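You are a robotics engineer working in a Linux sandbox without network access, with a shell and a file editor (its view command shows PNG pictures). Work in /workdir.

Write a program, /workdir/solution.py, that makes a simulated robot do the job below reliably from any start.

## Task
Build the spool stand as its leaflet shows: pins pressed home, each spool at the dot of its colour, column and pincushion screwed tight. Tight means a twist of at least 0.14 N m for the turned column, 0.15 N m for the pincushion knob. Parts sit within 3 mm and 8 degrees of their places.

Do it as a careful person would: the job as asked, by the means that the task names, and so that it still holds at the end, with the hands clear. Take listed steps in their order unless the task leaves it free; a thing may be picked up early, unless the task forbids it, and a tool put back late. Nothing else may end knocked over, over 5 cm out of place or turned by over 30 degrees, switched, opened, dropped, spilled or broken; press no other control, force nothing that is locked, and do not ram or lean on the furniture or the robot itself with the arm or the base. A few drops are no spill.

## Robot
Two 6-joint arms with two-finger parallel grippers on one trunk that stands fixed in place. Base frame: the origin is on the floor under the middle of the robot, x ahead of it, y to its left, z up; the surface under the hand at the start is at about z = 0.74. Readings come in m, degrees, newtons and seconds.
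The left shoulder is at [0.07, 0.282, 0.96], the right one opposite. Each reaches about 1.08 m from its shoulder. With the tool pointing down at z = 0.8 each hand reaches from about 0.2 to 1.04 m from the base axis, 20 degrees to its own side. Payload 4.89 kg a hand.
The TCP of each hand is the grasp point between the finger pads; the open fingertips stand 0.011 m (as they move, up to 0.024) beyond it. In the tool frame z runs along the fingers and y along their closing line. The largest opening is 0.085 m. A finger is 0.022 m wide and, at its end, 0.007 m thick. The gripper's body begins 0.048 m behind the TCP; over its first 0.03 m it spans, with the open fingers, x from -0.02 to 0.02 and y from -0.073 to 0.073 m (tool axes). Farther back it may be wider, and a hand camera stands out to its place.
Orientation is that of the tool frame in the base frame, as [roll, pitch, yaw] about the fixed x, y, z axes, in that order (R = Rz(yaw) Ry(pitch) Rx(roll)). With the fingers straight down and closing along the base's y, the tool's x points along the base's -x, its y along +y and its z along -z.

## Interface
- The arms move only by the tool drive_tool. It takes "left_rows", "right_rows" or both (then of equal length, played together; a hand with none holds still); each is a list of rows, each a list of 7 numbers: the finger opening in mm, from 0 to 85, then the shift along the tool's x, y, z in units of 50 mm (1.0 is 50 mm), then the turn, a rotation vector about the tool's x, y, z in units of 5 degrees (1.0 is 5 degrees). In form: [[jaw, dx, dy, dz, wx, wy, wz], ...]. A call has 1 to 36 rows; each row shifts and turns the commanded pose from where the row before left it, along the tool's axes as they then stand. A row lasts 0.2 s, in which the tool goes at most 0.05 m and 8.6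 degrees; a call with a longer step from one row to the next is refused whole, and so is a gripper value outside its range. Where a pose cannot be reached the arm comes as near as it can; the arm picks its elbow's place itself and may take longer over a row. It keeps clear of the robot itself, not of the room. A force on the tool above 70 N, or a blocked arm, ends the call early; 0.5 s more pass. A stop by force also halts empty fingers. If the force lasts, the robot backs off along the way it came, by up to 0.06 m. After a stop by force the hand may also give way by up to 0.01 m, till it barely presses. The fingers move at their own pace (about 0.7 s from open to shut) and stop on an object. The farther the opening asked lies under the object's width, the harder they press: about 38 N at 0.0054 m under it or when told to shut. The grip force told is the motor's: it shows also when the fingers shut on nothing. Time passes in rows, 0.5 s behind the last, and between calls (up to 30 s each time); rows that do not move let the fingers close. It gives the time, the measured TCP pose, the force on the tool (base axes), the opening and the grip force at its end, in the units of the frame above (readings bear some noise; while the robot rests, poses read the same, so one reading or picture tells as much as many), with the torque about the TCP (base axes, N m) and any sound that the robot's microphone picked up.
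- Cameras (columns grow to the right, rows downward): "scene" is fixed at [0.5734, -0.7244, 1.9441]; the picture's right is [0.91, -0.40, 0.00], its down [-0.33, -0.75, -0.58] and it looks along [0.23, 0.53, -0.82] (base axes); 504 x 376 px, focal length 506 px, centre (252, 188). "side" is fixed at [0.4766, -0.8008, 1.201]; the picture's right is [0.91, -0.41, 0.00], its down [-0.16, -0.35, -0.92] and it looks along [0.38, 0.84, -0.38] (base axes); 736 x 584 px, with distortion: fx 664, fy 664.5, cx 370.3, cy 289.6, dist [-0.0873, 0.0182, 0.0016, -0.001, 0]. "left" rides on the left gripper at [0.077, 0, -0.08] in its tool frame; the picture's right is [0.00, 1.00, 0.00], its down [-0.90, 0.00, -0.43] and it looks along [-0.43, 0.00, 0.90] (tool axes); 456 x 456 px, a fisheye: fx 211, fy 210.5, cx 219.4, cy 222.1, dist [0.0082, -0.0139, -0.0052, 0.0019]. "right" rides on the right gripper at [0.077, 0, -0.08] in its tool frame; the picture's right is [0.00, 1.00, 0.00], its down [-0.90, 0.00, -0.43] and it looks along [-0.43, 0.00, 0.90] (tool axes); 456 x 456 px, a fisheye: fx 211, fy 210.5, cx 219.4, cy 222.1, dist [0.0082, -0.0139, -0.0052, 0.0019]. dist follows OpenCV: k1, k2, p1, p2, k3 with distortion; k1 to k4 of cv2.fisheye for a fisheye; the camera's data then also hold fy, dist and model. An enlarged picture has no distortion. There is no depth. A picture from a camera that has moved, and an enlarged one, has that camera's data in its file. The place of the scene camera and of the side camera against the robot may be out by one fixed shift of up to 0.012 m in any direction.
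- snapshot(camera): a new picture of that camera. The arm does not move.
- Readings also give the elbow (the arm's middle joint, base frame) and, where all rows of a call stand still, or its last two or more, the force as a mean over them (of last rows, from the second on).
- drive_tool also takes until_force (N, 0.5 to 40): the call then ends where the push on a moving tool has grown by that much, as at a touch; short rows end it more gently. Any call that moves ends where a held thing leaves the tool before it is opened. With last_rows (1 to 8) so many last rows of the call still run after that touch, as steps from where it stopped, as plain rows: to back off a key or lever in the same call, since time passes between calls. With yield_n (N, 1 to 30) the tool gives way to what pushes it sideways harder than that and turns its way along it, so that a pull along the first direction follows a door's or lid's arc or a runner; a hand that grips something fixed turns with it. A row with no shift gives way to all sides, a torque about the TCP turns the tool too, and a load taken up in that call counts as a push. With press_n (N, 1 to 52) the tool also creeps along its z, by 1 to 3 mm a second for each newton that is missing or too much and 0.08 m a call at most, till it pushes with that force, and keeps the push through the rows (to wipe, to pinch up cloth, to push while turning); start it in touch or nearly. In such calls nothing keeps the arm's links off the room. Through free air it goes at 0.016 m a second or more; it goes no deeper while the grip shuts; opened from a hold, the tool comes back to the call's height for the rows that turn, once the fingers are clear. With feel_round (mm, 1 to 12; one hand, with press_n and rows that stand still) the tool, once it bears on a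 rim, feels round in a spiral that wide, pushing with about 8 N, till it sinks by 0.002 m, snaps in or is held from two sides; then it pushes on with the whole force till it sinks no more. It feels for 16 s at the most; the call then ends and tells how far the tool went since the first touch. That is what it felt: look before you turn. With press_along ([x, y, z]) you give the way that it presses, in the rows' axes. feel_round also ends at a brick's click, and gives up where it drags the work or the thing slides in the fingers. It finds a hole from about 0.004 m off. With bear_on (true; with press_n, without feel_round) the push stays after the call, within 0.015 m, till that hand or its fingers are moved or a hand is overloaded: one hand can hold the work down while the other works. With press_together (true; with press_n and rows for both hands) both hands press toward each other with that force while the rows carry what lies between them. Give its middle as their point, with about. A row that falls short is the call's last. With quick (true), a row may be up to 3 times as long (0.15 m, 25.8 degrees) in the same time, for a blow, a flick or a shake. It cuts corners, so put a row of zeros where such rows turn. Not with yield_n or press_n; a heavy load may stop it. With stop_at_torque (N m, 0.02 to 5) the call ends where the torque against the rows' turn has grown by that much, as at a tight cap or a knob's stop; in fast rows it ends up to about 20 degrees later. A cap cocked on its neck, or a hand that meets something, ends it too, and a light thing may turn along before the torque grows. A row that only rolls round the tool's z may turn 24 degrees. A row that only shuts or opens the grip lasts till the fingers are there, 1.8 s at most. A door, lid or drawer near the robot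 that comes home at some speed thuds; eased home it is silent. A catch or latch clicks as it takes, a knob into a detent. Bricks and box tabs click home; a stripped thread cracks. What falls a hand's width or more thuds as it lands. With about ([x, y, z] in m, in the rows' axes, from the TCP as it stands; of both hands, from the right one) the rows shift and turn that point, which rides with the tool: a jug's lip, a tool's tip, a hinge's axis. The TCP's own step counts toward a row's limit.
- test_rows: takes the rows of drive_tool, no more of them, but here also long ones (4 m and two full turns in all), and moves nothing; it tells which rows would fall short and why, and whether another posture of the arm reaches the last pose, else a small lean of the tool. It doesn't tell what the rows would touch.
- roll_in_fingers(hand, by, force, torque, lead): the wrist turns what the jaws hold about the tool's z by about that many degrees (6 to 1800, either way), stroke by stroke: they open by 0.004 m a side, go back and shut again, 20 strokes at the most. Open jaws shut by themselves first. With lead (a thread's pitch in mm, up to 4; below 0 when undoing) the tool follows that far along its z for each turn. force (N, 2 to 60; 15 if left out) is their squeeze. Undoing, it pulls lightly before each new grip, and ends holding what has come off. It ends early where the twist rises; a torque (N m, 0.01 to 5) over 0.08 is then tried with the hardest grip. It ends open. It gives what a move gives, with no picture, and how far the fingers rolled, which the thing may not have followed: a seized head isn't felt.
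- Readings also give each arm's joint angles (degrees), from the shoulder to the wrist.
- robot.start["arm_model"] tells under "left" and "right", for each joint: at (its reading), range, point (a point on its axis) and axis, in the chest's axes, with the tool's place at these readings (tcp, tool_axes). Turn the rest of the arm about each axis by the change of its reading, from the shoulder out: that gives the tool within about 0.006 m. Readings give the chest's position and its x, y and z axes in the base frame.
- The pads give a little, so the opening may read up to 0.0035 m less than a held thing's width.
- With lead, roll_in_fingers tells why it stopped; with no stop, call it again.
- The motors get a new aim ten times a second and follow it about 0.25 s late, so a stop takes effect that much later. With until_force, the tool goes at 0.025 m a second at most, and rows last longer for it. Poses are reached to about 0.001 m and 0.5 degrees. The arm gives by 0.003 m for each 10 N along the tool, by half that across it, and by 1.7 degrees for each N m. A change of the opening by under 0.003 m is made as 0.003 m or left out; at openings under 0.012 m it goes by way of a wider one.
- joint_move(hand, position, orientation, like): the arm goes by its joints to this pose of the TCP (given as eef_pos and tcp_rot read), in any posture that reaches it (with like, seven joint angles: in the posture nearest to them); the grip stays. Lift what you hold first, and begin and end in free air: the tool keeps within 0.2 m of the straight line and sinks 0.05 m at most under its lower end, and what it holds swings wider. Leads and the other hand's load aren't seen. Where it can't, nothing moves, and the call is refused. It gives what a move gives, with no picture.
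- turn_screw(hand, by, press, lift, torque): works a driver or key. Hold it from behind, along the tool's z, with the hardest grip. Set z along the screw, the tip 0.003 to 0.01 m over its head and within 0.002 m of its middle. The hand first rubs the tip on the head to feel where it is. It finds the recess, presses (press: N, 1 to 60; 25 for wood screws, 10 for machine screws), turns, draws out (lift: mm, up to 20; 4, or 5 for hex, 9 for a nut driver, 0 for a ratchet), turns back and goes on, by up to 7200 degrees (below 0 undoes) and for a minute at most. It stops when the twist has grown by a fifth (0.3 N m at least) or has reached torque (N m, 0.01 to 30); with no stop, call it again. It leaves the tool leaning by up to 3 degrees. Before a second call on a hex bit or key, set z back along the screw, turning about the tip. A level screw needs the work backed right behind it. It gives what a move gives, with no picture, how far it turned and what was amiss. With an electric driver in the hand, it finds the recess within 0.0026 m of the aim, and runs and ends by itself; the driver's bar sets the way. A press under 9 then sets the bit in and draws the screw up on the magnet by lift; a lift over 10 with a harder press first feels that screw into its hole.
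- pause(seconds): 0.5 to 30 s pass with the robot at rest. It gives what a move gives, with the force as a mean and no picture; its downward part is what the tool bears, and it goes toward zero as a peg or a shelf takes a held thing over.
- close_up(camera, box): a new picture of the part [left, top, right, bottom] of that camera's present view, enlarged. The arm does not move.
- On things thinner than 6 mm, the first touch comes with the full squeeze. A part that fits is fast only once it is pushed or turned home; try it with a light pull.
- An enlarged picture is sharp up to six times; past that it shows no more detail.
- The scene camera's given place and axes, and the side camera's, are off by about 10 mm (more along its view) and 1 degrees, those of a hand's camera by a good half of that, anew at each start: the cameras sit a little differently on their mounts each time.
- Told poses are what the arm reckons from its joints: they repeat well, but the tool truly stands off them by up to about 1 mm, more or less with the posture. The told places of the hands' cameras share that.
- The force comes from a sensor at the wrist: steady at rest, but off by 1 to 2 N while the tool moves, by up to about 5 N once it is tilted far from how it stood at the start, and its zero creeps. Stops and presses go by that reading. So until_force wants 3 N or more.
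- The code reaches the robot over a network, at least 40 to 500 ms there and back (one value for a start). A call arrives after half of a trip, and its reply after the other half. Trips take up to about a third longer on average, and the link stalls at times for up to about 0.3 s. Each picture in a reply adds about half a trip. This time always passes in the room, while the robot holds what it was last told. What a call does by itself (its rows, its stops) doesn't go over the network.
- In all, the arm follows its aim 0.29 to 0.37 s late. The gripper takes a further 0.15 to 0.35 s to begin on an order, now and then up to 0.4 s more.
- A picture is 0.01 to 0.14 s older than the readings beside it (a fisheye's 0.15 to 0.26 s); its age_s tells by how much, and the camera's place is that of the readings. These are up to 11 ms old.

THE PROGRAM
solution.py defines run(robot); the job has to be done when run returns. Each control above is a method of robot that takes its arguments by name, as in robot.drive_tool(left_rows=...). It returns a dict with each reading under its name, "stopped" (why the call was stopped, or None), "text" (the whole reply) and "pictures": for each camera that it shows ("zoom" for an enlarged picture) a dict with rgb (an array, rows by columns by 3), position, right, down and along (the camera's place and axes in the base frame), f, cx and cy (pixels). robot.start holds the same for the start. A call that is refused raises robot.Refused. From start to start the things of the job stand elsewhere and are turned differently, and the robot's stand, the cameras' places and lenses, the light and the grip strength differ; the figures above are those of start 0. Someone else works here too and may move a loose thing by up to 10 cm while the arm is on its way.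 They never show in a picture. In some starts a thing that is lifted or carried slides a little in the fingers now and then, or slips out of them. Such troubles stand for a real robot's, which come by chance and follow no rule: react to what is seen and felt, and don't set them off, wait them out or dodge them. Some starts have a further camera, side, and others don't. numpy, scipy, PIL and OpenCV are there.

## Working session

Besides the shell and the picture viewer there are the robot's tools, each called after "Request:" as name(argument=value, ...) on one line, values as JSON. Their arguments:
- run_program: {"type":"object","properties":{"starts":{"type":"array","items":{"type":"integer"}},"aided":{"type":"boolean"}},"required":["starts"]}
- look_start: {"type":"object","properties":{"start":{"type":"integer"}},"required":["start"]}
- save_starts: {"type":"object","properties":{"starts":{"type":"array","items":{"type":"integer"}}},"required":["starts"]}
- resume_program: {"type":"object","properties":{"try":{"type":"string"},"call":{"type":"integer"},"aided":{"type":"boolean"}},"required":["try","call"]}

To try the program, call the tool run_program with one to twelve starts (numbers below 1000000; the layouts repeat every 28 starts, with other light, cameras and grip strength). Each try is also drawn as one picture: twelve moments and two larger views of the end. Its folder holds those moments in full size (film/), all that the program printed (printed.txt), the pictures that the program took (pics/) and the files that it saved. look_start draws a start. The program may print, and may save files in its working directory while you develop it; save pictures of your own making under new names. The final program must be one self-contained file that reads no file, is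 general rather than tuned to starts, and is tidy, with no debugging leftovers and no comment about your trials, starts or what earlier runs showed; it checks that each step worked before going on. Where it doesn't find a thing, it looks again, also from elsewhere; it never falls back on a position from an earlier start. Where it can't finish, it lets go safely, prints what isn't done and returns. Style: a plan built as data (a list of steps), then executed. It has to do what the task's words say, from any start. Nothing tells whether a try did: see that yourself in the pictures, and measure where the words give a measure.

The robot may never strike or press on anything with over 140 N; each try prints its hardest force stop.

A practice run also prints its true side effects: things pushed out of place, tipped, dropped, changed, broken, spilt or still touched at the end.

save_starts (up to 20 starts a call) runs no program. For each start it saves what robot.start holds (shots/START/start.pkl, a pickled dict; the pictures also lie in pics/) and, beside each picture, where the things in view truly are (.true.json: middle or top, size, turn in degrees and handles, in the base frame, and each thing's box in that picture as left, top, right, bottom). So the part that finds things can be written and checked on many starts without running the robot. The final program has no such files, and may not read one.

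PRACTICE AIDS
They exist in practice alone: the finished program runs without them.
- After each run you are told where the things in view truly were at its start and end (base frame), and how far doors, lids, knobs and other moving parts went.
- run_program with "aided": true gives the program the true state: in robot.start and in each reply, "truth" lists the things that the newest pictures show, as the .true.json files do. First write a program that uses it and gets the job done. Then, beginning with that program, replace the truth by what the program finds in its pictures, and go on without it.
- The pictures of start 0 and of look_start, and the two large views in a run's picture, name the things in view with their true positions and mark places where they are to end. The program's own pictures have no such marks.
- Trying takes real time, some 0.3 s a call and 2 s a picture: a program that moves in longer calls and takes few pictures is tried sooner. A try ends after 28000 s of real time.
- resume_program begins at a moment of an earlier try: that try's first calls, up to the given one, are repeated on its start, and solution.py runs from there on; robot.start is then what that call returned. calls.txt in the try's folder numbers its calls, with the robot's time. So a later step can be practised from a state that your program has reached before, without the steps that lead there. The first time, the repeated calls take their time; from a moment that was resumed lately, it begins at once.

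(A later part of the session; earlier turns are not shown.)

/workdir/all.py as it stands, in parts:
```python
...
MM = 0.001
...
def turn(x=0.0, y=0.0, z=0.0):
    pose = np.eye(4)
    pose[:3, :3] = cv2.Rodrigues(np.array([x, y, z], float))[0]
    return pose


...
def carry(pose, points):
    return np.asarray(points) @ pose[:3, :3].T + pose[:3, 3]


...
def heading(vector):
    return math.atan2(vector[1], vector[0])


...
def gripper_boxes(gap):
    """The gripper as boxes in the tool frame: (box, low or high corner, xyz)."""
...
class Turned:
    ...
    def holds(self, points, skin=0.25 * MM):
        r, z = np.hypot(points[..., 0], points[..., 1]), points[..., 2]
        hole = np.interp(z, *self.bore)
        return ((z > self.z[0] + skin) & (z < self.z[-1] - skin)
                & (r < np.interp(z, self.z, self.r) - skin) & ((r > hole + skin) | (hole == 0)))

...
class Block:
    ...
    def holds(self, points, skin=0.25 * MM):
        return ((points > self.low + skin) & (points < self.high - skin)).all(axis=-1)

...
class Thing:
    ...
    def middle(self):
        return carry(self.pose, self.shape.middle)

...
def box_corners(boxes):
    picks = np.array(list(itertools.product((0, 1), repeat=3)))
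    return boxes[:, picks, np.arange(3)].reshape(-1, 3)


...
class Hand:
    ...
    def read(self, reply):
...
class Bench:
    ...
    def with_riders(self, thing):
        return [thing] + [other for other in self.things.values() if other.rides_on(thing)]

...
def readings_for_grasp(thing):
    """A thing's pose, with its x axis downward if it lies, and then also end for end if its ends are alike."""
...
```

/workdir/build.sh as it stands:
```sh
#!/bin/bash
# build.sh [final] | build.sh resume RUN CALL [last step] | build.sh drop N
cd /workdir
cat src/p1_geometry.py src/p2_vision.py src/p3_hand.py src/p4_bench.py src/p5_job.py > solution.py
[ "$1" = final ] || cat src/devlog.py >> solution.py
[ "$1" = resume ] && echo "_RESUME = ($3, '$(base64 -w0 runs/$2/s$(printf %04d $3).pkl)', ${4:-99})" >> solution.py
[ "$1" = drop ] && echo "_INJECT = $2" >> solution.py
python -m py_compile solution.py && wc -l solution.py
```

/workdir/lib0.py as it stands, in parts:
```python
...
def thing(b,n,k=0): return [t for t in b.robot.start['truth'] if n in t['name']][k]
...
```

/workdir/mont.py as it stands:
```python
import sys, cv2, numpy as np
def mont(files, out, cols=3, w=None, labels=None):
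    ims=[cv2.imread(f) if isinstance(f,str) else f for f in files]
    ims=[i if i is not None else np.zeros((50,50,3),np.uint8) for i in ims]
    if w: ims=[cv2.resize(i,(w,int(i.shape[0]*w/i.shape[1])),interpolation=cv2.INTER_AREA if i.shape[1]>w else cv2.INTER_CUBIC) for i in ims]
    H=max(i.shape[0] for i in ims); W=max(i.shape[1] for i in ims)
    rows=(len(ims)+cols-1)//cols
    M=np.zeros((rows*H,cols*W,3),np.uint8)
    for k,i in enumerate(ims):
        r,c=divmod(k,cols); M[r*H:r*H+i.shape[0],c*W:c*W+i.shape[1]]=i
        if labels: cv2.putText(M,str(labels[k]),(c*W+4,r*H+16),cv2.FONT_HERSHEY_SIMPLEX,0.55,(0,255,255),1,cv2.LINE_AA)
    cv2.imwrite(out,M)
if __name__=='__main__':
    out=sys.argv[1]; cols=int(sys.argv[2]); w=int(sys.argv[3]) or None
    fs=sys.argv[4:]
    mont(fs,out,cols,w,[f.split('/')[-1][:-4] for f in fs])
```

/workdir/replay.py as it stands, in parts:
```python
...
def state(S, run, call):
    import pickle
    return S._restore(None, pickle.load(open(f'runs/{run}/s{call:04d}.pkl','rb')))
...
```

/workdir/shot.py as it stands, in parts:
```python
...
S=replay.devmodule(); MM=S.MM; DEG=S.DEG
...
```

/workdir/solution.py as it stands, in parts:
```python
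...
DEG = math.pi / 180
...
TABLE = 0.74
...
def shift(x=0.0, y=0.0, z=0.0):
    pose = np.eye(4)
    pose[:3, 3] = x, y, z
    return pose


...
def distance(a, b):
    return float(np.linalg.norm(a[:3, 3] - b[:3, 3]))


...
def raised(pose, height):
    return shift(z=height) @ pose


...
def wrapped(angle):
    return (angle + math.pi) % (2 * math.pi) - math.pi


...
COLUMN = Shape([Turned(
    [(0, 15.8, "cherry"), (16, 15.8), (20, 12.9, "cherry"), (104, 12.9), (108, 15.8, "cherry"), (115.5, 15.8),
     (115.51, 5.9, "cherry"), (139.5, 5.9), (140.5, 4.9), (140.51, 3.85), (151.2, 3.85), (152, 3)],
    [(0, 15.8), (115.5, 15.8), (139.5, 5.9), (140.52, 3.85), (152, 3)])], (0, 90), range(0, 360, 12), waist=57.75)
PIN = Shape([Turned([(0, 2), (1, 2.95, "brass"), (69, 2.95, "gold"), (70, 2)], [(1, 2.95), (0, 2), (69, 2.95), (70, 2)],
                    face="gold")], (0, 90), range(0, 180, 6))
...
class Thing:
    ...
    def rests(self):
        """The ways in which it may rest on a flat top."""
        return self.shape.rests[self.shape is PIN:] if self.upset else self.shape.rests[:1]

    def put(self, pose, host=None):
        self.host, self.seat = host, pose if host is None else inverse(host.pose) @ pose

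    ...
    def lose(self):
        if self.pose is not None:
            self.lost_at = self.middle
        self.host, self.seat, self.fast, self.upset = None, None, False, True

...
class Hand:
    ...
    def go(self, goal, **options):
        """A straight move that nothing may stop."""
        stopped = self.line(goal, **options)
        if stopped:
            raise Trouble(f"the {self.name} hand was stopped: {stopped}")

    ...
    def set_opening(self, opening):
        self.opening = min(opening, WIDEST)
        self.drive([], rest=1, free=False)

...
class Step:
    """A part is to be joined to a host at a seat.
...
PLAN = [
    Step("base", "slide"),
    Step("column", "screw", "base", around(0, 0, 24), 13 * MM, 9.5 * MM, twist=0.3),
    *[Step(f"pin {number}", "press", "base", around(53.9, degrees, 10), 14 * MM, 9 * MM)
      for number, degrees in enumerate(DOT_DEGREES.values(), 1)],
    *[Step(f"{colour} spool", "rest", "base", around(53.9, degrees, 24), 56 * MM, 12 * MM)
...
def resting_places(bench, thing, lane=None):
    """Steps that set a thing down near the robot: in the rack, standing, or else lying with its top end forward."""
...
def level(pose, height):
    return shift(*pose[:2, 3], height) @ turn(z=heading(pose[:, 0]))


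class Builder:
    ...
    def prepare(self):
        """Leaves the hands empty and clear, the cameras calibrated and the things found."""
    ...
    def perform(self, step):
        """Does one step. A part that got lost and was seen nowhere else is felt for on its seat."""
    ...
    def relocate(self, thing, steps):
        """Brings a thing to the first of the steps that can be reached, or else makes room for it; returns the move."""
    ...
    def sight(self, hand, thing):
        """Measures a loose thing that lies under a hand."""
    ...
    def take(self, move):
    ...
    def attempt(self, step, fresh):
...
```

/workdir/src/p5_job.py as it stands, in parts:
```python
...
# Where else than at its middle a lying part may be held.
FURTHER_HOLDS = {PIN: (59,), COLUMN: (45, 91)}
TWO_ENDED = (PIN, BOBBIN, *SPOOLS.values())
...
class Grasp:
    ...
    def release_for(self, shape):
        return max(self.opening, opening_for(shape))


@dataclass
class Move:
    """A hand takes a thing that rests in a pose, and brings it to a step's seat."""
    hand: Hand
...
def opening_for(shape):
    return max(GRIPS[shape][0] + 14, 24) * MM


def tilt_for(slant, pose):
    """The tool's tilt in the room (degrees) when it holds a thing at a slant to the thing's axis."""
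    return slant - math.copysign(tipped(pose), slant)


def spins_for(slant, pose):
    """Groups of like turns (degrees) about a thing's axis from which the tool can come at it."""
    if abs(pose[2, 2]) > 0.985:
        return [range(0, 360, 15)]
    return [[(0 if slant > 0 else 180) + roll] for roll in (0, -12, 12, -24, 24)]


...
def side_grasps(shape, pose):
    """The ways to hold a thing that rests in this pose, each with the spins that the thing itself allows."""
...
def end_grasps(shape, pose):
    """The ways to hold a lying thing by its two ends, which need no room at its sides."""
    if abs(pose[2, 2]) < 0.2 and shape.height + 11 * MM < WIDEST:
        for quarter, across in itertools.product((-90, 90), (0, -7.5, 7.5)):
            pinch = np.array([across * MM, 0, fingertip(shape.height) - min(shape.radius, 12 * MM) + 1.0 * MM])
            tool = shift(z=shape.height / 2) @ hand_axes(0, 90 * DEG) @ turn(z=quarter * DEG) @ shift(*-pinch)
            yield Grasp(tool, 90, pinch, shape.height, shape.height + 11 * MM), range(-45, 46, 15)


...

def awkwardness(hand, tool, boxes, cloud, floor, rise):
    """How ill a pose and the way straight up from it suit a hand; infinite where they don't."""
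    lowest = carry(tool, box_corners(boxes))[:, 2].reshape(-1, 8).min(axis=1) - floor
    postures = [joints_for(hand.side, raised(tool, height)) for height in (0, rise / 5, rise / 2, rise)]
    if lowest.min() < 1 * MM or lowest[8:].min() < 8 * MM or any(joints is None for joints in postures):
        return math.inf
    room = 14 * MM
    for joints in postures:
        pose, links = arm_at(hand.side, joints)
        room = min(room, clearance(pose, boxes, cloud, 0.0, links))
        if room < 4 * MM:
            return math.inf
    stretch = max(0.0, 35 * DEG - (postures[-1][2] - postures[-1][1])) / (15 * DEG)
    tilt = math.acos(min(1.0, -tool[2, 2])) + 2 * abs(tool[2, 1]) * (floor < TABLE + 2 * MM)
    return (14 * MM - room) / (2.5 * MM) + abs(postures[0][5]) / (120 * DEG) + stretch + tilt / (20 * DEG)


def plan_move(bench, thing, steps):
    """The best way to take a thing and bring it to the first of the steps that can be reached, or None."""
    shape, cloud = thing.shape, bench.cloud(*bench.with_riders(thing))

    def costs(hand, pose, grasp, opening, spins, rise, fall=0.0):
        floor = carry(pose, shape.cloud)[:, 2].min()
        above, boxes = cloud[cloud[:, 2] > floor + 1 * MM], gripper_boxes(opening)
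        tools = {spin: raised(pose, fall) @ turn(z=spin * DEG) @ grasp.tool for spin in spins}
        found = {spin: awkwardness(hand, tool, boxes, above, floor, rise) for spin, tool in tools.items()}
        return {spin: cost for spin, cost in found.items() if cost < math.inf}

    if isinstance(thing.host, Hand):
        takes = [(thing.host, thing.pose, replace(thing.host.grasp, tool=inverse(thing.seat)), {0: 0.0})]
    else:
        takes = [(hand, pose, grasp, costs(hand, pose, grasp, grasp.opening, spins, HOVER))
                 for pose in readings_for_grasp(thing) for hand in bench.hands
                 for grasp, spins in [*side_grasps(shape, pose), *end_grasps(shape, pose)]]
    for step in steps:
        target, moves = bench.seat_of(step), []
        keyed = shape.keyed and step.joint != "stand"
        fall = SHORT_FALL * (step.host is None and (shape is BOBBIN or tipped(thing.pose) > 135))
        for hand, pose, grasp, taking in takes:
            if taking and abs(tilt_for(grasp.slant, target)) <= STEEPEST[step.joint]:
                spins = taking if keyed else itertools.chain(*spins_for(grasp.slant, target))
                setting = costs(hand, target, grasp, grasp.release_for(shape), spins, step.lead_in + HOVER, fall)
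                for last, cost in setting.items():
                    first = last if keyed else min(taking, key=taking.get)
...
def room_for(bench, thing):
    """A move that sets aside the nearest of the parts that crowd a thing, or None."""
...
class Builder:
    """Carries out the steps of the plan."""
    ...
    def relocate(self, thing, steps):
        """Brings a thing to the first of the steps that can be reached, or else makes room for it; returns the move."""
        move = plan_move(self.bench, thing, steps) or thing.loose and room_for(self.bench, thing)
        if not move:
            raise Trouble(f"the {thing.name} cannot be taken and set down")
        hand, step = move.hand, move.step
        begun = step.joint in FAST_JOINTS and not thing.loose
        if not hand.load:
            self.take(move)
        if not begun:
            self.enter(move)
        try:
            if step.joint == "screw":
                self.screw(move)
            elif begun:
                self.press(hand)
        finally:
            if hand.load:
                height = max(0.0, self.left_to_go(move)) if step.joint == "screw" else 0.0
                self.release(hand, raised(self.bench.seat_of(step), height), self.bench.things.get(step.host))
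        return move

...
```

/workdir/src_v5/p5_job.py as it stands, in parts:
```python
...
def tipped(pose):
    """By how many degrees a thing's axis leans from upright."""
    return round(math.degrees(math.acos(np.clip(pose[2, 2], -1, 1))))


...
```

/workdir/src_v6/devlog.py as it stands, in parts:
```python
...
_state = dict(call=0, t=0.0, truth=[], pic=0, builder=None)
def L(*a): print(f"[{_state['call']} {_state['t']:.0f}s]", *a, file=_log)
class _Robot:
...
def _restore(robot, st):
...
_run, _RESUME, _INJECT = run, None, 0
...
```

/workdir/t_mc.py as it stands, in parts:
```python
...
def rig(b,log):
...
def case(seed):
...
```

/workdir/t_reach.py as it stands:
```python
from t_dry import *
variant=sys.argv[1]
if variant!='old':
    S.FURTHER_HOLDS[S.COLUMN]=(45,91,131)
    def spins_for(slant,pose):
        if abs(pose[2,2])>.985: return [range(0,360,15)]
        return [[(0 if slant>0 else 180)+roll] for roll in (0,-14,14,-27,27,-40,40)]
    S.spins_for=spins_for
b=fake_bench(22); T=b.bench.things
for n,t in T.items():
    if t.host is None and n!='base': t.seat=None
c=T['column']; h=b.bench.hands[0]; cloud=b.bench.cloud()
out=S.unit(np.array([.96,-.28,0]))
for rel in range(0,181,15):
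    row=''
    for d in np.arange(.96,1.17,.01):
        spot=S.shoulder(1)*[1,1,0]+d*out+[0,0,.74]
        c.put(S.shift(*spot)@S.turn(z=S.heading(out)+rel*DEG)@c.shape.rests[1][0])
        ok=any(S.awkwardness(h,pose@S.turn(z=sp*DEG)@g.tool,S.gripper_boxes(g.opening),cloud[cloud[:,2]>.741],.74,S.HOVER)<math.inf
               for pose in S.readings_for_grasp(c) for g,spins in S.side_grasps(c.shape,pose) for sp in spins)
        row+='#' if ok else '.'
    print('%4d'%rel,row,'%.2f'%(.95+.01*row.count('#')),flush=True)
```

```bash
cd /workdir && python - <<'EOF'
def sub(path, old, new):
    s=open(path).read(); assert s.count(old)==1,(path,old,s.count(old)); open(path,'w').write(s.replace(old,new))
p5='src/p5_job.py'
sub(p5,'COLUMN: (45, 91)}','COLUMN: (45, 91, 131)}')
sub(p5,'for roll in (0, -12, 12, -24, 24)]','for roll in range(-36, 37, 12)]')
sub(p5,'''def awkwardness(hand, tool, boxes, cloud, floor, rise):
    """How ill a pose and the way straight up from it suit a hand; infinite where they don't."""''',
'''def awkwardness(hand, tool, boxes, cloud, floor, rise, margin):
    """How ill a pose and the way straight up from it suit a hand; infinite without the margin of room."""''')
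sub(p5,'''        if room < 4 * MM:
            return math.inf
    stretch''','''        if room < margin:
            return math.inf
    stretch''')
sub(p5,'''def plan_move(bench, thing, steps):
    """The best way to take a thing and bring it to the first of the steps that can be reached, or None."""
    shape, cloud = thing.shape, bench.cloud(*bench.with_riders(thing))
''','''def plan_move(bench, thing, steps, daring=False):
    """The best way to take a thing and bring it to the first of the steps that can be reached, or None.

    A daring move may pass close by other things, and hold the thing far from its middle.
    """
    shape, cloud = thing.shape, bench.cloud(*bench.with_riders(thing))
    margin, lever = (0.7 * MM, math.inf) if daring else (4 * MM, 45 * MM)
''')
sub(p5,'above, floor, rise) for spin','above, floor, rise, margin) for spin')
sub(p5,'''                 for grasp, spins in [*side_grasps(shape, pose), *end_grasps(shape, pose)]]
''','''                 for grasp, spins in [*side_grasps(shape, pose), *end_grasps(shape, pose)]
                 if math.dist(carry(grasp.tool, grasp.pinch), shape.middle) < lever]
''')
sub(p5,'''        move = plan_move(self.bench, thing, steps) or thing.loose and room_for(self.bench, thing)
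''','''        move = (plan_move(self.bench, thing, steps) or thing.loose and room_for(self.bench, thing)
                or plan_move(self.bench, thing, steps, daring=True))
''')
EOF
./build.sh final; awk 'length>120{print FILENAME": "FNR": "length}' src/p*.py; cat shot.py | head -20; cat dev.py | head -20
cat > t_mc2.py <<'EOF'
from t_mc import *
for seed in map(int,sys.argv[1:]): case(seed)
EOF
export OMP_NUM_THREADS=1; (python t_mc2.py 7 19 69 76 129 137 245 247 287 > tmp/r0.txt 2>&1 & python t_mc2.py 295 305 327 331 345 347 387 388 > tmp/r1.txt 2>&1; wait); cat tmp/r0.txt tmp/r1.txt
```

```text
1848 solution.py
"""Exact replay of a picture with the state that the program had when it took it."""
from dev import *; import replay, re, functools
S=replay.devmodule(); MM=S.MM; DEG=S.DEG
def rundir(start): return sorted(glob.glob(f'runs/*_start{start}'))[-1][5:]
def shot(start,call,pano=False):
    run=rundir(start) if isinstance(start,int) else start
    st=pickle.load(open(f'runs/{run}/p{call:04d}.pkl','rb')); b=S._restore(None,st); h=b.bench.hands[st['looker']=='right']
    F=replay.files(run)
    v=S.View(S.stitched([replay.load(F[c]) for c in range(call-5,call+1)]) if pano else replay.load(F[call]),h)
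    if h.table_colour is None: h.table_colour=v.median(S.grid(np.arange(0.58,1,0.015),np.arange(-0.4,0.4,0.025),[S.TABLE]))
    h.look=lambda *a:v
    return b,h,v
def lines(pattern,batch='012'):
    for d in sorted(glob.glob(f'runs/{batch}_start*')):
        for l in open(d+'/log.txt'):
            m=re.match(r'\[(\d+) \d+s\] +(.*)',l)
            if m and (q:=re.match(pattern,m[2])): yield d[5:],int(m[1]),q
import pickle, glob, sys, time, types, json, importlib, os
import numpy as np, cv2, math
from mont import mont
np.set_printoptions(precision=4, suppress=True, linewidth=170)
def module(parts=('p1_geometry','p2_vision','p3_hand','p4_bench','p5_job')):
    src=''.join(open(f'src/{p}.py').read() for p in parts)
    m=types.ModuleType('S'); sys.modules['S']=m; exec(compile(src,'all.py','exec'),m.__dict__); open('all.py','w').write(src); return m
def surveys(S):
    for f in sorted(glob.glob('runs/*/survey.pkl')):
        out,truth,mounts=pickle.load(open(f,'rb'))
        hands={n:types.SimpleNamespace(name=n,height_error=0.0,lens_error=np.eye(4)) for n in('left','right')}
        tiles={'left':[],'right':[]}
        for name,tool,gap,told,f_,centre,rgb in out:
            h=hands[name]; h.pose=tool; h.gap=gap; h.mount=S.inverse(tool)@told
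            tiles[name].append((h,dict(rgb=rgb,f=f_,cx=centre[0]+.5,cy=centre[1]+.5,position=told[:3,3],right=told[:3,0],down=told[:3,1],along=told[:3,2])))
        s=int(f.split('/')[1].split('start')[1])
        yield s,tiles
7 411 213 pin 2 90 [755, 323] gap 5 1s ok pin L60/30
19 405 283 pin 3 90 [704, 129] gap 4 4s ok pin R0/0e>90 pin R45/45
69 300 454 bobbin 2 90 [713, 62] gap 4 1s FAIL the bobbin 2 cannot be taken and set down 
76 403 626 thimble 180 [829, -57] gap 11 8s ok thimR45/45>90 thimL61/30>0 thimL0/0
129 403 566 bobbin 1 90 [704, 86] gap 4 1s FAIL the bobbin 1 cannot be taken and set down 
137 402 549 bobbin 2 90 [1083, -91] gap 5 0s FAIL the bobbin 2 cannot be taken and set down 
245 411 521 knob 90 [1050, -247] gap 5 4s ok knobR32/60>0 knobR0/0
247 310 160 pin 2 90 [667, 204] gap 5 4s ok pin L0/0e>90 pin L45/45
287 410 532 bobbin 2 90 [800, 52] gap 5 1s FAIL the bobbin 2 cannot be taken and set down 
295 305 523 bobbin 2 0 [841, -28] gap 12 4s ok bobbR15/15
305 310 181 pin 3 90 [669, 212] gap 4 5s ok pin L0/0e>90 pin L45/45
327 400 353 pin 5 90 [775, 197] gap 4 2s ok pin R45/45
331 304 375 knob 90 [1053, -367] gap 56 1s FAIL the knob cannot be taken and set down 
345 308 498 bobbin 1 90 [762, -23] gap 10 7s ok bobbR45/45>0 bobbR0/0
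347 406 535 thimble 90 [802, -27] gap 4 1s FAIL the thimble cannot be taken and set down 
387 400 74 column 90 [699, 133] gap 7 8s ok coluR63/30>0 coluR0/0
388 402 567 thimble 0 [857, -13] gap 18 4s ok thimR0/0
```

```bash
cd /workdir && python - <<'EOF'
def sub(path, old, new):
    s=open(path).read(); assert s.count(old)==1,(path,old,s.count(old)); open(path,'w').write(s.replace(old,new))
p5='src/p5_job.py'
sub(p5,'''        return max(self.opening, opening_for(shape))
''','''        return max(self.opening, opening_for(shape))

    def is_firm_on(self, shape):
        """Whether the thing lies well within the pads, and is held not far from its middle."""
        return abs(self.pinch[0]) < 8 * MM and math.dist(carry(self.tool, self.pinch), shape.middle) < 45 * MM
''')
sub(p5,'(0, -7.5, 7.5)):','(0, -7.5, 7.5, -9.5, 9.5)):')
sub(p5,'''    A daring move may pass close by other things, and hold the thing far from its middle.
''','''    A daring move may pass close by other things, and make do with a grasp that is less firm.
''')
sub(p5,'''    margin, lever = (0.7 * MM, math.inf) if daring else (4 * MM, 45 * MM)
''','''    margin = 0.7 * MM if daring else 4 * MM
''')
sub(p5,'''                 if math.dist(carry(grasp.tool, grasp.pinch), shape.middle) < lever]
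''','''                 if daring or grasp.is_firm_on(shape)]
''')
EOF
grep -n "STEP column\|STEP pin 1\|take column" runs/019_start529/log.txt; ls runs/019_start529/s*.pkl | head -5
cat > tmp/exp_neck.py <<'EOF'

_plan = plan_move
def plan_move(bench, thing, steps, daring=False):
    if thing.shape is COLUMN and not _state.get('neck'):
        _state['neck'] = True
        global spins_for, side_grasps
        old = side_grasps
        def side_grasps(shape, pose):
            for g, spins in old(shape, pose):
                if not g.is_firm_on(shape) and spins and abs(wrapped(spins[0] * DEG * 2)) > 70 * DEG and abs(tilt_for(g.slant, pose)) <= 15: yield g, spins
        m = _plan(bench, thing, steps, True); side_grasps = old
        L('NECK', m and (m.grasp.slant, m.grasp.width, m.step.joint, tipped(m.step.seat)))
        return m
    return _plan(bench, thing, steps, daring)
_relocate = Builder.relocate
def _rel(b, thing, steps):
    m = _relocate(b, thing, steps)
    if m.step.joint == 'stand' and _state.get('done'): raise KeyboardInterrupt
    _state['done'] = True
    return m
Builder.screw = lambda b, m: (_ for _ in ()).throw(KeyError('test over'))
EOF
c=$(grep -m1 "STEP column" runs/019_start529/log.txt | sed 's/\[\([0-9]*\) .*/\1/'); echo $c; ./build.sh resume 019_start529 $c 2; cat tmp/exp_neck.py >> solution.py; python -m py_compile solution.py
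```

```text
35:[58 147s] STEP column
36:[58 147s]  take column left slant -90 for stand [708.9 117.9 755.3]
50:[73 212s]  take column left slant 45 for stand [610. 120. 740.]
64:[87 260s]  take column left slant 0 for screw [737.2  -6.3 764.5]
140:[161 432s] STEP pin 1
runs/019_start529/s0000.pkl
runs/019_start529/s0058.pkl
runs/019_start529/s0161.pkl
runs/019_start529/s0182.pkl
runs/019_start529/s0202.pkl
58
1995 solution.py
```

Request:
resume_program(try="019_start529", call=58, aided=true)

```text
start 529: the program ran to its end; ended at 296 s after 58 calls; force stops 0; side effects: none; picture: runs/021_start529/film.png
truly, at the start (base frame, m): spool stand base middle [0.737, -0.005, 0.758], turned 137.0 degrees; red quilting spool middle [0.738, -0.309, 0.765], turned 37.0 degrees; yellow quilting spool middle [0.711, -0.176, 0.765], turned 153.0 degrees; green quilting spool middle [0.802, -0.463, 0.765], turned 89.0 degrees; blue quilting spool middle [0.794, -0.177, 0.765], turned -138.0 degrees; pink quilting spool middle [0.805, -0.249, 0.765], turned -55.0 degrees; bobbin deck middle [0.889, 0.341, 0.753], turned 4.0 degrees; steel thimble middle [0.827, -0.333, 0.751], turned 179.0 degrees; full bobbin middle [0.99, -0.404, 0.746], turned 70.0 degrees; full bobbin middle [0.976, -0.093, 0.746], turned 79.0 degrees; turned column middle [0.975, 0.183, 0.756], turned 3.0 degrees; pincushion knob middle [0.89, -0.438, 0.759], turned 94.0 degrees; brass spool pin middle [0.774, 0.352, 0.781], turned 160.0 degrees; brass spool pin middle [0.76, 0.315, 0.781], turned 160.0 degrees; brass spool pin middle [0.746, 0.277, 0.781], turned 160.0 degrees; brass spool pin middle [0.732, 0.24, 0.781], turned 160.0 degrees
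truly, at the end (base frame, m): spool stand base middle [0.737, -0.005, 0.758], turned 137.0 degrees; red quilting spool middle [0.738, -0.309, 0.765], turned 37.0 degrees; yellow quilting spool middle [0.711, -0.176, 0.765], turned 153.0 degrees; green quilting spool middle [0.802, -0.463, 0.765], turned 89.0 degrees; blue quilting spool middle [0.794, -0.177, 0.765], turned -138.0 degrees; pink quilting spool middle [0.805, -0.249, 0.765], turned -55.0 degrees; bobbin deck middle [0.61, 0.12, 0.753], turned 16.0 degrees; steel thimble middle [0.827, -0.333, 0.751], turned 179.0 degrees; full bobbin middle [0.99, -0.404, 0.746], turned 70.0 degrees; full bobbin middle [0.976, -0.093, 0.746], turned 79.0 degrees; turned column middle [0.737, -0.005, 0.844], turned 38.0 degrees; pincushion knob middle [0.89, -0.438, 0.759], turned 94.0 degrees; brass spool pin middle [0.774, 0.352, 0.781], turned 160.0 degrees; brass spool pin middle [0.76, 0.315, 0.781], turned 160.0 degrees; brass spool pin middle [0.746, 0.277, 0.781], turned 160.0 degrees; brass spool pin middle [0.732, 0.24, 0.781], turned 160.0 degrees
ion.py", line 1962, in g
    try: return f(*a)
                ~^^^^
  File "solution.py", line 1896, in g
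    r = f(*a, **k)
  File "solution.py", line 1576, in perform
    move = self.relocate(thing, [step] + (resting_places(bench, thing) if thing.loose else []))
  File "solution.py", line 1621, in relocate
    self.screw(move)
    ~~~~~~~~~~^^^^^^
  File "solution.py", line 2016, in <lambda>
    Builder.screw = lambda b, m: (_ for _ in ()).throw(KeyError('test over'))
                                 ~~~~~~~~~~~~~~~~~~~~~^^^^^^^^^^^^^^^^^^^^^^^
  File "solution.py", line 2016, in <genexpr>
    Builder.screw = lambda b, m: (_ for _ in ()).throw(KeyError('test over'))
KeyError: 'test over'
```

```bash
cd /workdir && grep -v "^  \|^Trace" runs/021_start529/log.txt | grep -v " [lr] n[0-9]* " | cut -c1-190 | head -30
```

```text
[58 0s] STEP column
[58 0s] NECK None
[58 0s]  take deck left slant 0 for stand [610. 120. 740.]
[61 158s]   settle deck score 0.64 moved [ 0.2  0.6 -0. ] at [889.3 340.1 752.8] truth-est [-0.3  0.9  0.2] yaw 4.0 est -85.9
[67 174s]   fit deck in hand share 0.83 moved [ 0.4 -0.1  0.1] turned [-0.   0.2  0. ] at [610.  119.6 787.2] truth-est [ 0.   0.4 -0.2] yaw 16.0 est -73.6
[70 182s]       left -0.1
[70 182s]  release deck at [610. 120. 740.]
[72 185s]  take column left slant -105 for stand [ 708.9 -117.9  755.3]
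[74 191s]   settle column score 0.64 moved [2.3 0.7 0.1] at [975.7 181.5 754.9] truth-est [-0.7  1.5  1.1] tilt 90
[81 206s]   fit column in hand share 0.89 moved [-2.7 -0.2  0.5] turned [-0.1 -2.3 -0.3] at [ 637.4 -149.9  789.7] truth-est [0.6 0.9 0.3] tilt 88
[84 214s]       left 0.2
[84 214s]  release column at [ 708.9 -117.9  755.3]
[86 218s]  take column left slant 60 for stand [ 610. -150.  740.]
[88 236s]   settle column score 0.51 moved [-1.8 -0.5  0.6] at [ 638.3 -150.6  756. ] truth-est [2.7 1.6 0. ] tilt 90
[95 250s]   fit column in hand share 0.85 moved [-2.8  0.   2.2] turned [0.  0.3 0. ] at [ 609.1 -150.5  847.6] truth-est [0.9 0.5 0.4]
[98 258s]       left -0.5
[98 258s]  release column at [ 610. -150.  740.]
[100 261s]  take column left slant 0 for screw [737.2  -6.3 764.5]
[102 267s]   settle column score 0.60 moved [ 0.4  0.1 -0.2] at [ 610.4 -149.9  815.8] truth-est [-0.4  0.9  0.2]
[108 280s]   fit column in hand share 0.84 moved [ 0.2 -0.3  0. ] turned [ 0.1 -0.3 -0. ] at [736.5  -5.8 888.2] truth-est [ 0.5  0.8 -0.2]
[109 280s]   fit base share 0.96 moved [-0.6  0.2 -0. ] turned [0. 0. 0.] at [736.6  -6.1 752.4] truth-est [ 0.4  1.1 -0.9] yaw 137.0 est 46.6
[112 289s]       left 3.2
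[113 291s]       left 3.2
[113 291s]  release column at [736.6  -6.1 767.6]
[116 296s] EXCEPTION Traceback (most recent call last):
KeyError: 'test over'

[116 296s] Traceback (most recent call last):
KeyError: 'test over'
```

```bash
cd /workdir && cat > t_neck.py <<'EOF'
from shot import *
b=replay.state(S,'019_start529',58); bench=b.bench; c=bench.things['column']; cloud=bench.cloud(c)
pose=S.readings_for_grasp(c)[0]; floor=S.carry(pose,c.shape.cloud)[:,2].min()
print(list(S.holds(c.shape,pose)), S.heading(pose[:,2])/DEG)
for g,spins in S.side_grasps(c.shape,pose):
    if not g.is_firm_on(c.shape) and abs(S.tilt_for(g.slant,pose))<=15:
        for sp in spins:
            tool=pose@S.turn(z=sp*DEG)@g.tool; boxes=S.gripper_boxes(g.opening)
            print(g.slant,sp,g.pinch*1000,'low %.1f'%(1000*(S.carry(tool,S.box_corners(boxes))[:,2].min()-floor)),[round(S.awkwardness(h,tool,boxes,cloud[cloud[:,2]>.741],floor,S.HOVER,.0007),1) for h in bench.hands])
EOF
OMP_NUM_THREADS=1 python t_neck.py; OMP_NUM_THREADS=1 sed -e "s/^if variant!='old':/if 0:/; s/S.HOVER)<math.inf/S.HOVER,.0007)<math.inf/" t_reach.py > t_reach2.py; OMP_NUM_THREADS=1 python t_reach2.py new
```

```text
[(np.float64(0.0258), np.float64(0.076), np.float64(0.014140880715331573), np.float64(0.0368)), (np.float64(0.0258), np.float64(0.045), np.float64(0.014140880715331573), np.float64(0.0368)), (np.float64(0.0258), np.float64(0.091), np.float64(0.014140880715331573), np.float64(0.0368)), (np.float64(0.011800000000000001), np.float64(0.131), np.float64(0.014140880715331573), np.float64(0.0228))] -16.927261103562195
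-105 144 [ 1.5704  0.     22.4678] low 1.5 [inf, inf]
-105 156 [ 1.7733  0.     19.1252] low 1.5 [inf, inf]
-105 168 [ 1.8987  0.     15.7178] low 1.5 [inf, inf]
-105 180 [ 1.9411  0.     11.9844] low 1.5 [inf, inf]
-105 192 [ 1.8987  0.     15.7178] low 1.5 [inf, inf]
-105 204 [ 1.7733  0.     19.1252] low 1.5 [inf, inf]
-105 216 [ 1.5704  0.     22.4678] low 1.5 [inf, inf]
-90 144 [ 0.      0.     20.0861] low 1.5 [inf, inf]
-90 156 [ 0.      0.     16.9099] low 1.5 [inf, inf]
-90 168 [ 0.      0.     13.6511] low 1.5 [inf, inf]
-90 180 [-0.     0.    10.056] low 1.5 [inf, inf]
-90 192 [ 0.      0.     13.6511] low 1.5 [inf, inf]
-90 204 [ 0.      0.     16.9099] low 1.5 [inf, inf]
-90 216 [ 0.      0.     20.0861] low 1.5 [inf, inf]
-75 144 [-1.5704  0.     22.4678] low 1.5 [inf, inf]
-75 216 [-1.5704  0.     22.4678] low 1.5 [inf, inf]
75 -36 [ 1.5704  0.     22.4678] low 1.5 [inf, inf]
75 36 [ 1.5704  0.     22.4678] low 1.5 [inf, inf]
90 -36 [-0.      0.     20.0861] low 1.5 [inf, inf]
90 -24 [-0.      0.     16.9099] low 1.5 [inf, inf]
90 -12 [-0.      0.     13.6511] low 1.5 [inf, inf]
90 0 [-0.     0.    10.056] low 1.5 [inf, inf]
90 12 [-0.      0.     13.6511] low 1.5 [inf, inf]
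90 24 [-0.      0.     16.9099] low 1.5 [inf, inf]
90 36 [-0.      0.     20.0861] low 1.5 [inf, inf]
105 -36 [-1.5704  0.     22.4678] low 1.5 [inf, inf]
105 -24 [-1.7733  0.     19.1252] low 1.5 [inf, inf]
105 -12 [-1.8987  0.     15.7178] low 1.5 [inf, inf]
105 0 [-1.9411  0.     11.9844] low 1.5 [inf, inf]
105 12 [-1.8987  0.     15.7178] low 1.5 [inf, inf]
105 24 [-1.7733  0.     19.1252] low 1.5 [inf, inf]
105 36 [-1.5704  0.     22.4678] low 1.5 [inf, inf]
   0 ###############...... 1.10
  15 ###############...... 1.10
  30 ###############...... 1.10
  45 #############........ 1.08
  60 ##########........... 1.05
  75 #########............ 1.04
  90 ##########........... 1.05
 105 ############......... 1.07
 120 ##############....... 1.09
 135 #################.... 1.12
 150 ##################... 1.13
 165 ###############...... 1.10
 180 ################..... 1.11
```

```bash
cd /workdir && cat > tmp/exp_neck.py <<'EOF'

_plan = plan_move
def plan_move(bench, thing, steps, daring=False):
    if thing.shape is COLUMN and not _state.get('neck'):
        _state['neck'] = True
        global side_grasps
        old = side_grasps
        def side_grasps(shape, pose):
            for g, spins in old(shape, pose):
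                if not g.is_firm_on(shape) and spins and abs(wrapped(spins[0] * DEG * 2)) > 70 * DEG: yield g, spins
        m = _plan(bench, thing, steps, True); side_grasps = old
        L('NECK', m and (m.grasp.slant, m.grasp.width, m.step.joint, tipped(m.step.seat)))
        return m
    m = _plan(bench, thing, steps, daring)
    if daring: L('DARING', thing.name, m and (m.grasp.slant, m.grasp.width, m.grasp.pinch * 1000))
    return m
def run(robot):
    st = _pickle.loads(__import__('base64').b64decode(_RESUME[1])); _state['call'] = _RESUME[0]
    b = _state['builder'] = _restore(_Robot(robot), st); bench = b.bench; T = bench.things
    try:
        c = T['column']
        b.relocate(c, resting_places(bench, c))
        pin, rack = T['pin 1'], T['rack']
        side = -math.copysign(1, rack.pose[0, 0])
        def lying(gap, flip): return level(rack.pose @ shift(side * (25 + gap) * MM, 0, 0), TABLE) @ turn(z=flip * math.pi / 2) @ PIN.rests[1][0]
        b.relocate(pin, [Step('pin 1', 'stand', None, lying(g, f)) for g in (35, 45) for f in (1, -1)])
        b.relocate(pin, [Step('pin 1', 'stand', None, lying(0.3, f)) for f in (1, -1)])
        pin.lose()
        b.attempt(PLAN[2], fresh=False)
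    except Exception: L(_tb.format_exc())
EOF
c=$(grep -m1 "STEP column" runs/019_start609/log.txt | sed 's/\[\([0-9]*\) .*/\1/'); echo $c; ./build.sh resume 019_start609 $c 2; cat tmp/exp_neck.py >> solution.py; python -m py_compile solution.py
cat > t_neck.py <<EOF
import t_mc; from t_mc import *
b=replay.state(S,'019_start609',$c); bench=b.bench; T=bench.things; log=[]; rig(b,log)
c=T['column']; pose=S.readings_for_grasp(c)[0]; old=S.side_grasps
def sg(shape,pose):
    for g,spins in old(shape,pose):
        if not g.is_firm_on(shape) and spins and abs(S.wrapped(spins[0]*DEG*2))>70*DEG: yield g,spins
S.side_grasps=sg; m=S.plan_move(bench,c,S.resting_places(bench,c),True); S.side_grasps=old
print(m and (m.grasp.slant,m.step.seat))
c.put(m.step.seat)
pin,rack=T['pin 1'],T['rack']; side=-math.copysign(1,rack.pose[0,0])
def lying(gap,flip): return S.level(rack.pose@S.shift(side*(25+gap)*MM,0,0),S.TABLE)@S.turn(z=flip*math.pi/2)@S.PIN.rests[1][0]
b.relocate(pin,[S.Step('pin 1','stand',None,lying(g,f)) for g in(35,45) for f in(1,-1)]); print(log)
b.relocate(pin,[S.Step('pin 1','stand',None,lying(.3,f)) for f in(1,-1)]); print(log,pin.middle)
pin.upset=True; b.perform(S.PLAN[2]); print(log)
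EOF
OMP_NUM_THREADS=1 python t_neck.py
```

```text
82
1995 solution.py
(90, array([[-0.2039, -0.2806, -0.9379,  0.8613],
       [-0.5513, -0.7588,  0.3469,  0.1236],
       [-0.809 ,  0.5878,  0.    ,  0.7553],
       [ 0.    ,  0.    ,  0.    ,  1.    ]]))Traceback (most recent call last):
  File "/workdir/t_neck.py", line 12, in <module>
    b.relocate(pin,[S.Step('pin 1','stand',None,lying(g,f)) for g in(35,45) for f in(1,-1)]); print(log)
    ~~~~~~~~~~^^^^^^^^^^^^^^^^^^^^^^^^^^^^^^^^^^^^^^^^^^^^^^^^^^^^^^^^^^^^^^^^^^^^^^^^^^^^^^
  File "all.py", line 1612, in relocate
    raise Trouble(f"the {thing.name} cannot be taken and set down")
S.Trouble: the pin 1 cannot be taken and set down
```

```bash
cd /workdir && python - <<'EOF'
s=open('tmp/exp_neck.py').read()
a=s.index("        c = T['column']"); b=s.index("        pin.lose()")
s=s[:a]+'''        pin, rack = T['pin 1'], T['rack']
        side = -math.copysign(1, rack.pose[0, 0])
        def lying(gap, flip): return level(rack.pose @ shift(side * (25 + gap) * MM, 0, 0), TABLE) @ turn(z=flip * math.pi / 2) @ PIN.rests[1][0]
        m = plan_move(bench, pin, [PLAN[2]]); h = m.hand; b.take(m); h.go(raised(h.aim, 80 * MM))
        spot = carry(rack.pose, [side * 0.085, 0, 0.003])
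        goal = shift(*spot) @ turn(*(rack.pose[:3, 0] * 15 * DEG)) @ shift(*-pin.pose[:3, 3]) @ h.aim
        h.go(raised(goal, 0.08)); h.go(goal, step=10 * MM); h.load = None; pin.lose(); h.set_opening(0.06); h.go(raised(h.aim, 0.1))
        b.prepare()
        for _ in range(3):
            m = b.relocate(pin, [Step('pin 1', 'stand', None, lying(0.3, f)) for f in (1, -1)] + resting_places(bench, pin)[-5:])
            if distance(pin.pose, lying(0.3, 1)) < 2 * MM or distance(pin.pose, lying(0.3, -1)) < 2 * MM: break
'''+s[b:].replace("    except Exception: L(_tb.format_exc())\n","""    except Exception: L(_tb.format_exc())
    try:
        c = T['column']
        b.relocate(c, resting_places(bench, c)); b.sight(bench.hands[0], c)
    except Exception: L(_tb.format_exc())
""")
open('tmp/exp_neck.py','w').write(s)
EOF
./build.sh resume 019_start609 82 2; cat tmp/exp_neck.py >> solution.py; python -m py_compile solution.py
```

```text
1995 solution.py
```

Request:
resume_program(try="019_start609", call=82, aided=true)

```text
start 609: the program ran to its end; ended at 423 s after 88 calls; force stops 0; side effects: none; picture: runs/022_start609/film.png
truly, at the start (base frame, m): spool stand base middle [0.85, 0.029, 0.758], turned -85.0 degrees; red quilting spool middle [0.693, -0.195, 0.765], turned -138.0 degrees; yellow quilting spool middle [0.686, 0.001, 0.765], turned 167.0 degrees; green quilting spool middle [0.727, -0.331, 0.765], turned 141.0 degrees; blue quilting spool middle [0.891, -0.159, 0.765], turned -17.0 degrees; pink quilting spool middle [0.832, -0.224, 0.765], turned -57.0 degrees; bobbin deck middle [0.902, 0.345, 0.753], turned -114.0 degrees; steel thimble middle [0.634, 0.038, 0.751], turned -42.0 degrees; full bobbin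 middle [0.82, -0.138, 0.746], turned -82.0 degrees; full bobbin middle [0.754, -0.117, 0.746], turned -159.0 degrees; turned column middle [0.848, 0.165, 0.756], turned 0.0 degrees; pincushion knob middle [0.99, 0.127, 0.759], turned -12.0 degrees; brass spool pin middle [0.703, 0.369, 0.781], turned 157.0 degrees; brass spool pin middle [0.688, 0.332, 0.781], turned 157.0 degrees; brass spool pin middle [0.673, 0.295, 0.781], turned 157.0 degrees; brass spool pin middle [0.657, 0.258, 0.781], turned 157.0 degrees
truly, at the end (base frame, m): spool stand base middle [0.74, -0.001, 0.758], turned -85.0 degrees; red quilting spool middle [0.693, -0.195, 0.765], turned -138.0 degrees; yellow quilting spool middle [0.61, -0.12, 0.765], turned 151.0 degrees; green quilting spool middle [0.727, -0.331, 0.765], turned 141.0 degrees; blue quilting spool middle [0.891, -0.159, 0.765], turned -17.0 degrees; pink quilting spool middle [0.832, -0.224, 0.765], turned -57.0 degrees; bobbin deck middle [0.902, 0.345, 0.753], turned -114.0 degrees; steel thimble middle [0.634, 0.038, 0.751], turned -42.0 degrees; full bobbin middle [0.82, -0.138, 0.746], turned -82.0 degrees; full bobbin middle [0.754, -0.117, 0.746], turned -159.0 degrees; turned column middle [0.848, 0.165, 0.756], turned 0.0 degrees; pincushion knob middle [0.99, 0.127, 0.759], turned -12.0 degrees; brass spool pin middle [0.614, 0.359, 0.743], turned 150.0 degrees; brass spool pin middle [0.688, 0.332, 0.781], turned 157.0 degrees; brass spool pin middle [0.673, 0.295, 0.781], turned 157.0 degrees; brass spool pin middle [0.657, 0.258, 0.781], turned 157.0 degrees
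```

```bash
cd /workdir && grep -v "recognise .* 1.00" runs/022_start609/log.txt | cut -c1-170 | grep -v " [lr] n[13] " | tail -52
```

```text
[112 319s]   settle pin 1 score 0.16 moved [-1.  -8.5  0. ] at [651.9 297.5 742.7] truth-est [21.1 -2.5 38.3]
[112 319s]   settle pin 1 score 0.18 moved [-6.8 -0.1 -0.3] at [595.1 352.9 768. ] truth-est [ 18.9   6.1 -25. ] tilt 90
[114 325s]   settle pin 1 score 0.00 moved [0. 0. 0.] at [704.4 368.8 780.6] truth-est [-16.4 -36.8   0.4]
[114 325s]   settle pin 1 score 0.29 moved [ 1.1 -0.2  0.2] at [902.  367.1 750.8] truth-est [-214.   -35.1   30.2]
[114 325s]   recognise pin 1 0.00 
[132 354s]   settle pin 1 score 0.00 moved [0. 0. 0.] at [704.4 368.8 780.6] truth-est [-16.4 -36.8   0.4]
[132 354s]   settle pin 1 score 0.36 moved [-0.7 -4.8 -0.2] at [614.9 357.2 742.5] truth-est [-0.9  1.8  0.5] tilt 90
[132 354s]   settle pin 1 score 0.35 moved [-3.1 -3.8 -0.5] at [613.  360.  742.2] truth-est [ 1.  -1.   0.8] tilt 90
[132 354s]   settle pin 1 score 0.16 moved [ 0.7 -4.8  0. ] at [654.5 302.6 742.7] truth-est [18.5 -7.6 38.3]
[132 354s]   settle pin 1 score 0.18 moved [-4.9 -1.  -0.4] at [596.1 352.3 768. ] truth-est [ 17.9   6.7 -25. ] tilt 90
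[134 360s]   settle pin 1 score 0.00 moved [0. 0. 0.] at [704.4 368.8 780.6] truth-est [-16.4 -36.8   0.4]
[134 360s]   settle pin 1 score 0.22 moved [-1.2 -9.  -0.1] at [879.4 347.5 750.6] truth-est [-191.4  -15.5   30.4]
[134 360s]   recognise pin 1 0.00 
[149 378s]   recognise pin 1 0.00 
[168 412s]   settle pin 1 score 0.00 moved [0. 0. 0.] at [704.4 368.8 780.6] truth-est [-16.4 -36.8   0.4]
[168 412s]   settle pin 1 score 0.32 moved [ 2.  -4.5 -0.6] at [616.3 358.  742.2] truth-est [-2.3  1.   0.8] tilt 90
[168 412s]   settle pin 1 score 0.33 moved [ 2.2 -4.1 -0.7] at [616.8 358.2 742. ] truth-est [-2.8  0.8  1. ] tilt 90
[168 412s]   settle pin 1 score 0.18 moved [-0.6 -7.8  0. ] at [651.9 298.2 742.7] truth-est [21.1 -3.2 38.3]
[168 412s]   settle pin 1 score 0.19 moved [-5.5 -1.3  0.3] at [595.2 352.1 768.7] truth-est [ 18.8   6.9 -25.7] tilt 90
[168 412s]   recognise pin 1 0.00 
[168 412s] Traceback (most recent call last):
  File "solution.py", line 2025, in run
    m = b.relocate(pin, [Step('pin 1', 'stand', None, lying(0.3, f)) for f in (1, -1)] + resting_places(bench, pin)[-5:])
                                                                                         ~~~~~~~~~~~~~~^^^^^^^^^^^^
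  File "solution.py", line 1470, in resting_places
    for rest in thing.shape.rests[:1 + (tipped(thing.pose) > 25)]:
                                        ~~~~~~^^^^^^^^^^^^
  File "solution.py", line 83, in tipped
    return round(math.degrees(math.acos(np.clip(pose[2, 2], -1, 1))))
                                                ~~~~^^^^^^
TypeError: 'NoneType' object is not subscriptable

[168 412s] NECK (90, np.float64(0.011800000000000001), 'stand', 90)
[168 412s]  take column left slant 90 for stand [708.9 117.9 755.3]
[170 422s]   settle column score 0.29 moved [-0.2  1.6  0.3] at [847.  165.  755.4] truth-est [1.  0.  0.6] tilt 90
[170 422s] TROUBLE the column is not where it was
[170 422s] Traceback (most recent call last):
  File "solution.py", line 2032, in run
    b.relocate(c, resting_places(bench, c)); b.sight(bench.hands[0], c)
    ~~~~~~~~~~^^^^^^^^^^^^^^^^^^^^^^^^^^^^^
  File "solution.py", line 1616, in relocate
    self.take(move)
    ~~~~~~~~~^^^^^^
  File "solution.py", line 1896, in g
    r = f(*a, **k)
  File "solution.py", line 1670, in take
    self.sight(hand, thing)
    ~~~~~~~~~~^^^^^^^^^^^^^
  File "solution.py", line 1636, in sight
    raise Trouble(f"the {thing.name} is not where it was")
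<run_path>.Trouble: the column is not where it was
```

```bash
cd /workdir && cat mk.py; grep "settle column" runs/019_start609/log.txt; grep "settle pin 1" runs/022_start609/log.txt | head -12 | cut -c1-150; ls runs/022_start609/*.jpg | tail -12; for d in runs/019_*; do echo $d $(grep "settle" $d/log.txt | grep -o "settle [a-z]* [a-z0-9 ]*score [0-9.]*" | sed 's/settle //; s/ score /:/; s/ spool//' | awk -F: '$2<0.5{printf "%s ", $0}'); done
```

```text
import sys, glob, cv2
from mont import mont
# mk.py cols size run:call[:name] ...
cols,size=int(sys.argv[1]),int(sys.argv[2]); ims=[]
for a in sys.argv[3:]:
    run,calls=a.split(':')[:2]; name=(a.split(':')+[''])[2]
    d=glob.glob(f'runs/*{run}')[-1] if not run.isdigit() else sorted(glob.glob(f'runs/*_start{run}'))[-1]
    for c in calls.split(','):
        for f in sorted(glob.glob(f'{d}/v{int(c):04d}_*{name}*.jpg'))[-1:]:
            im=cv2.imread(f); k=size/max(im.shape[:2]); im=cv2.resize(im,None,fx=k,fy=k,interpolation=cv2.INTER_AREA)
            cv2.putText(im,f'{run} {f.split("/")[-1][1:-4]}',(4,16),0,.5,(255,255,255),1); ims.append(im)
mont(ims,'tmp/m.jpg',cols)
[84 267s]   settle column score 0.68 moved [-1.3 -0.3 -0.6] at [848.  164.7 754.7] 
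[98 314s]   settle column score 0.62 moved [-0.6 -2.8  0.7] at [789.3 147.  756.1] 
[112 349s]   settle column score 0.63 moved [-0.2 -0.4 -0.4] at [609.8 119.6 815.6] 
[112 319s]   settle pin 1 score 0.00 moved [0. 0. 0.] at [704.4 368.8 780.6] truth-est [-16.4 -36.8   0.4]
[112 319s]   settle pin 1 score 0.30 moved [-0.7 -3.  -0.5] at [615.9 358.5 742.2] truth-est [-1.9  0.5  0.8] tilt 90
[112 319s]   settle pin 1 score 0.31 moved [ 0.6 -5.8 -0.1] at [616.4 357.8 742.6] truth-est [-2.4  1.2  0.4] tilt 90
[112 319s]   settle pin 1 score 0.16 moved [-1.  -8.5  0. ] at [651.9 297.5 742.7] truth-est [21.1 -2.5 38.3]
[112 319s]   settle pin 1 score 0.18 moved [-6.8 -0.1 -0.3] at [595.1 352.9 768. ] truth-est [ 18.9   6.1 -25. ] tilt 90
[114 325s]   settle pin 1 score 0.00 moved [0. 0. 0.] at [704.4 368.8 780.6] truth-est [-16.4 -36.8   0.4]
[114 325s]   settle pin 1 score 0.29 moved [ 1.1 -0.2  0.2] at [902.  367.1 750.8] truth-est [-214.   -35.1   30.2]
[132 354s]   settle pin 1 score 0.00 moved [0. 0. 0.] at [704.4 368.8 780.6] truth-est [-16.4 -36.8   0.4]
[132 354s]   settle pin 1 score 0.36 moved [-0.7 -4.8 -0.2] at [614.9 357.2 742.5] truth-est [-0.9  1.8  0.5] tilt 90
[132 354s]   settle pin 1 score 0.35 moved [-3.1 -3.8 -0.5] at [613.  360.  742.2] truth-est [ 1.  -1.   0.8] tilt 90
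[132 354s]   settle pin 1 score 0.16 moved [ 0.7 -4.8  0. ] at [654.5 302.6 742.7] truth-est [18.5 -7.6 38.3]
[132 354s]   settle pin 1 score 0.18 moved [-4.9 -1.  -0.4] at [596.1 352.3 768. ] truth-est [ 17.9   6.7 -25. ] tilt 90
runs/022_start609/v0112_set_pin1.jpg
runs/022_start609/v0114_set_pin1.jpg
runs/022_start609/v0121_pano.jpg
runs/022_start609/v0129_pano.jpg
runs/022_start609/v0132_set_pin1.jpg
runs/022_start609/v0134_set_pin1.jpg
runs/022_start609/v0141_pano.jpg
runs/022_start609/v0149_pano.jpg
runs/022_start609/v0157_pano.jpg
runs/022_start609/v0165_pano.jpg
runs/022_start609/v0168_set_pin1.jpg
runs/022_start609/v0170_set_column.jpg
runs/019_start525 bobbin 2:0.43
runs/019_start529
runs/019_start600 bobbin 2:0.43
runs/019_start601 deck:0.39
runs/019_start602 base:0.48 thimble:0.49
runs/019_start603 base:0.44
runs/019_start604 column:0.40 knob:0.02 knob:0.33 knob:0.32 knob:0.32 knob:0.31 bobbin 1:0.47
runs/019_start605 base:0.48
runs/019_start606 column:0.37 column:0.25 pin 4:0.00 pin 4:0.00 pin 4:0.00 pin 4:0.00 pin 4:0.42 bobbin 1:0.43 bobbin 2:0.41
runs/019_start607 red:0.45 red:0.33 red:0.24 bobbin 1:0.48 thimble:0.33 thimble:0.32 thimble:0.38 thimble:0.32 thimble:0.29 thimble:0.29 thimble:0.23 thimble:0.25
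runs/019_start608
runs/019_start609 blue:0.38 thimble:0.49
```

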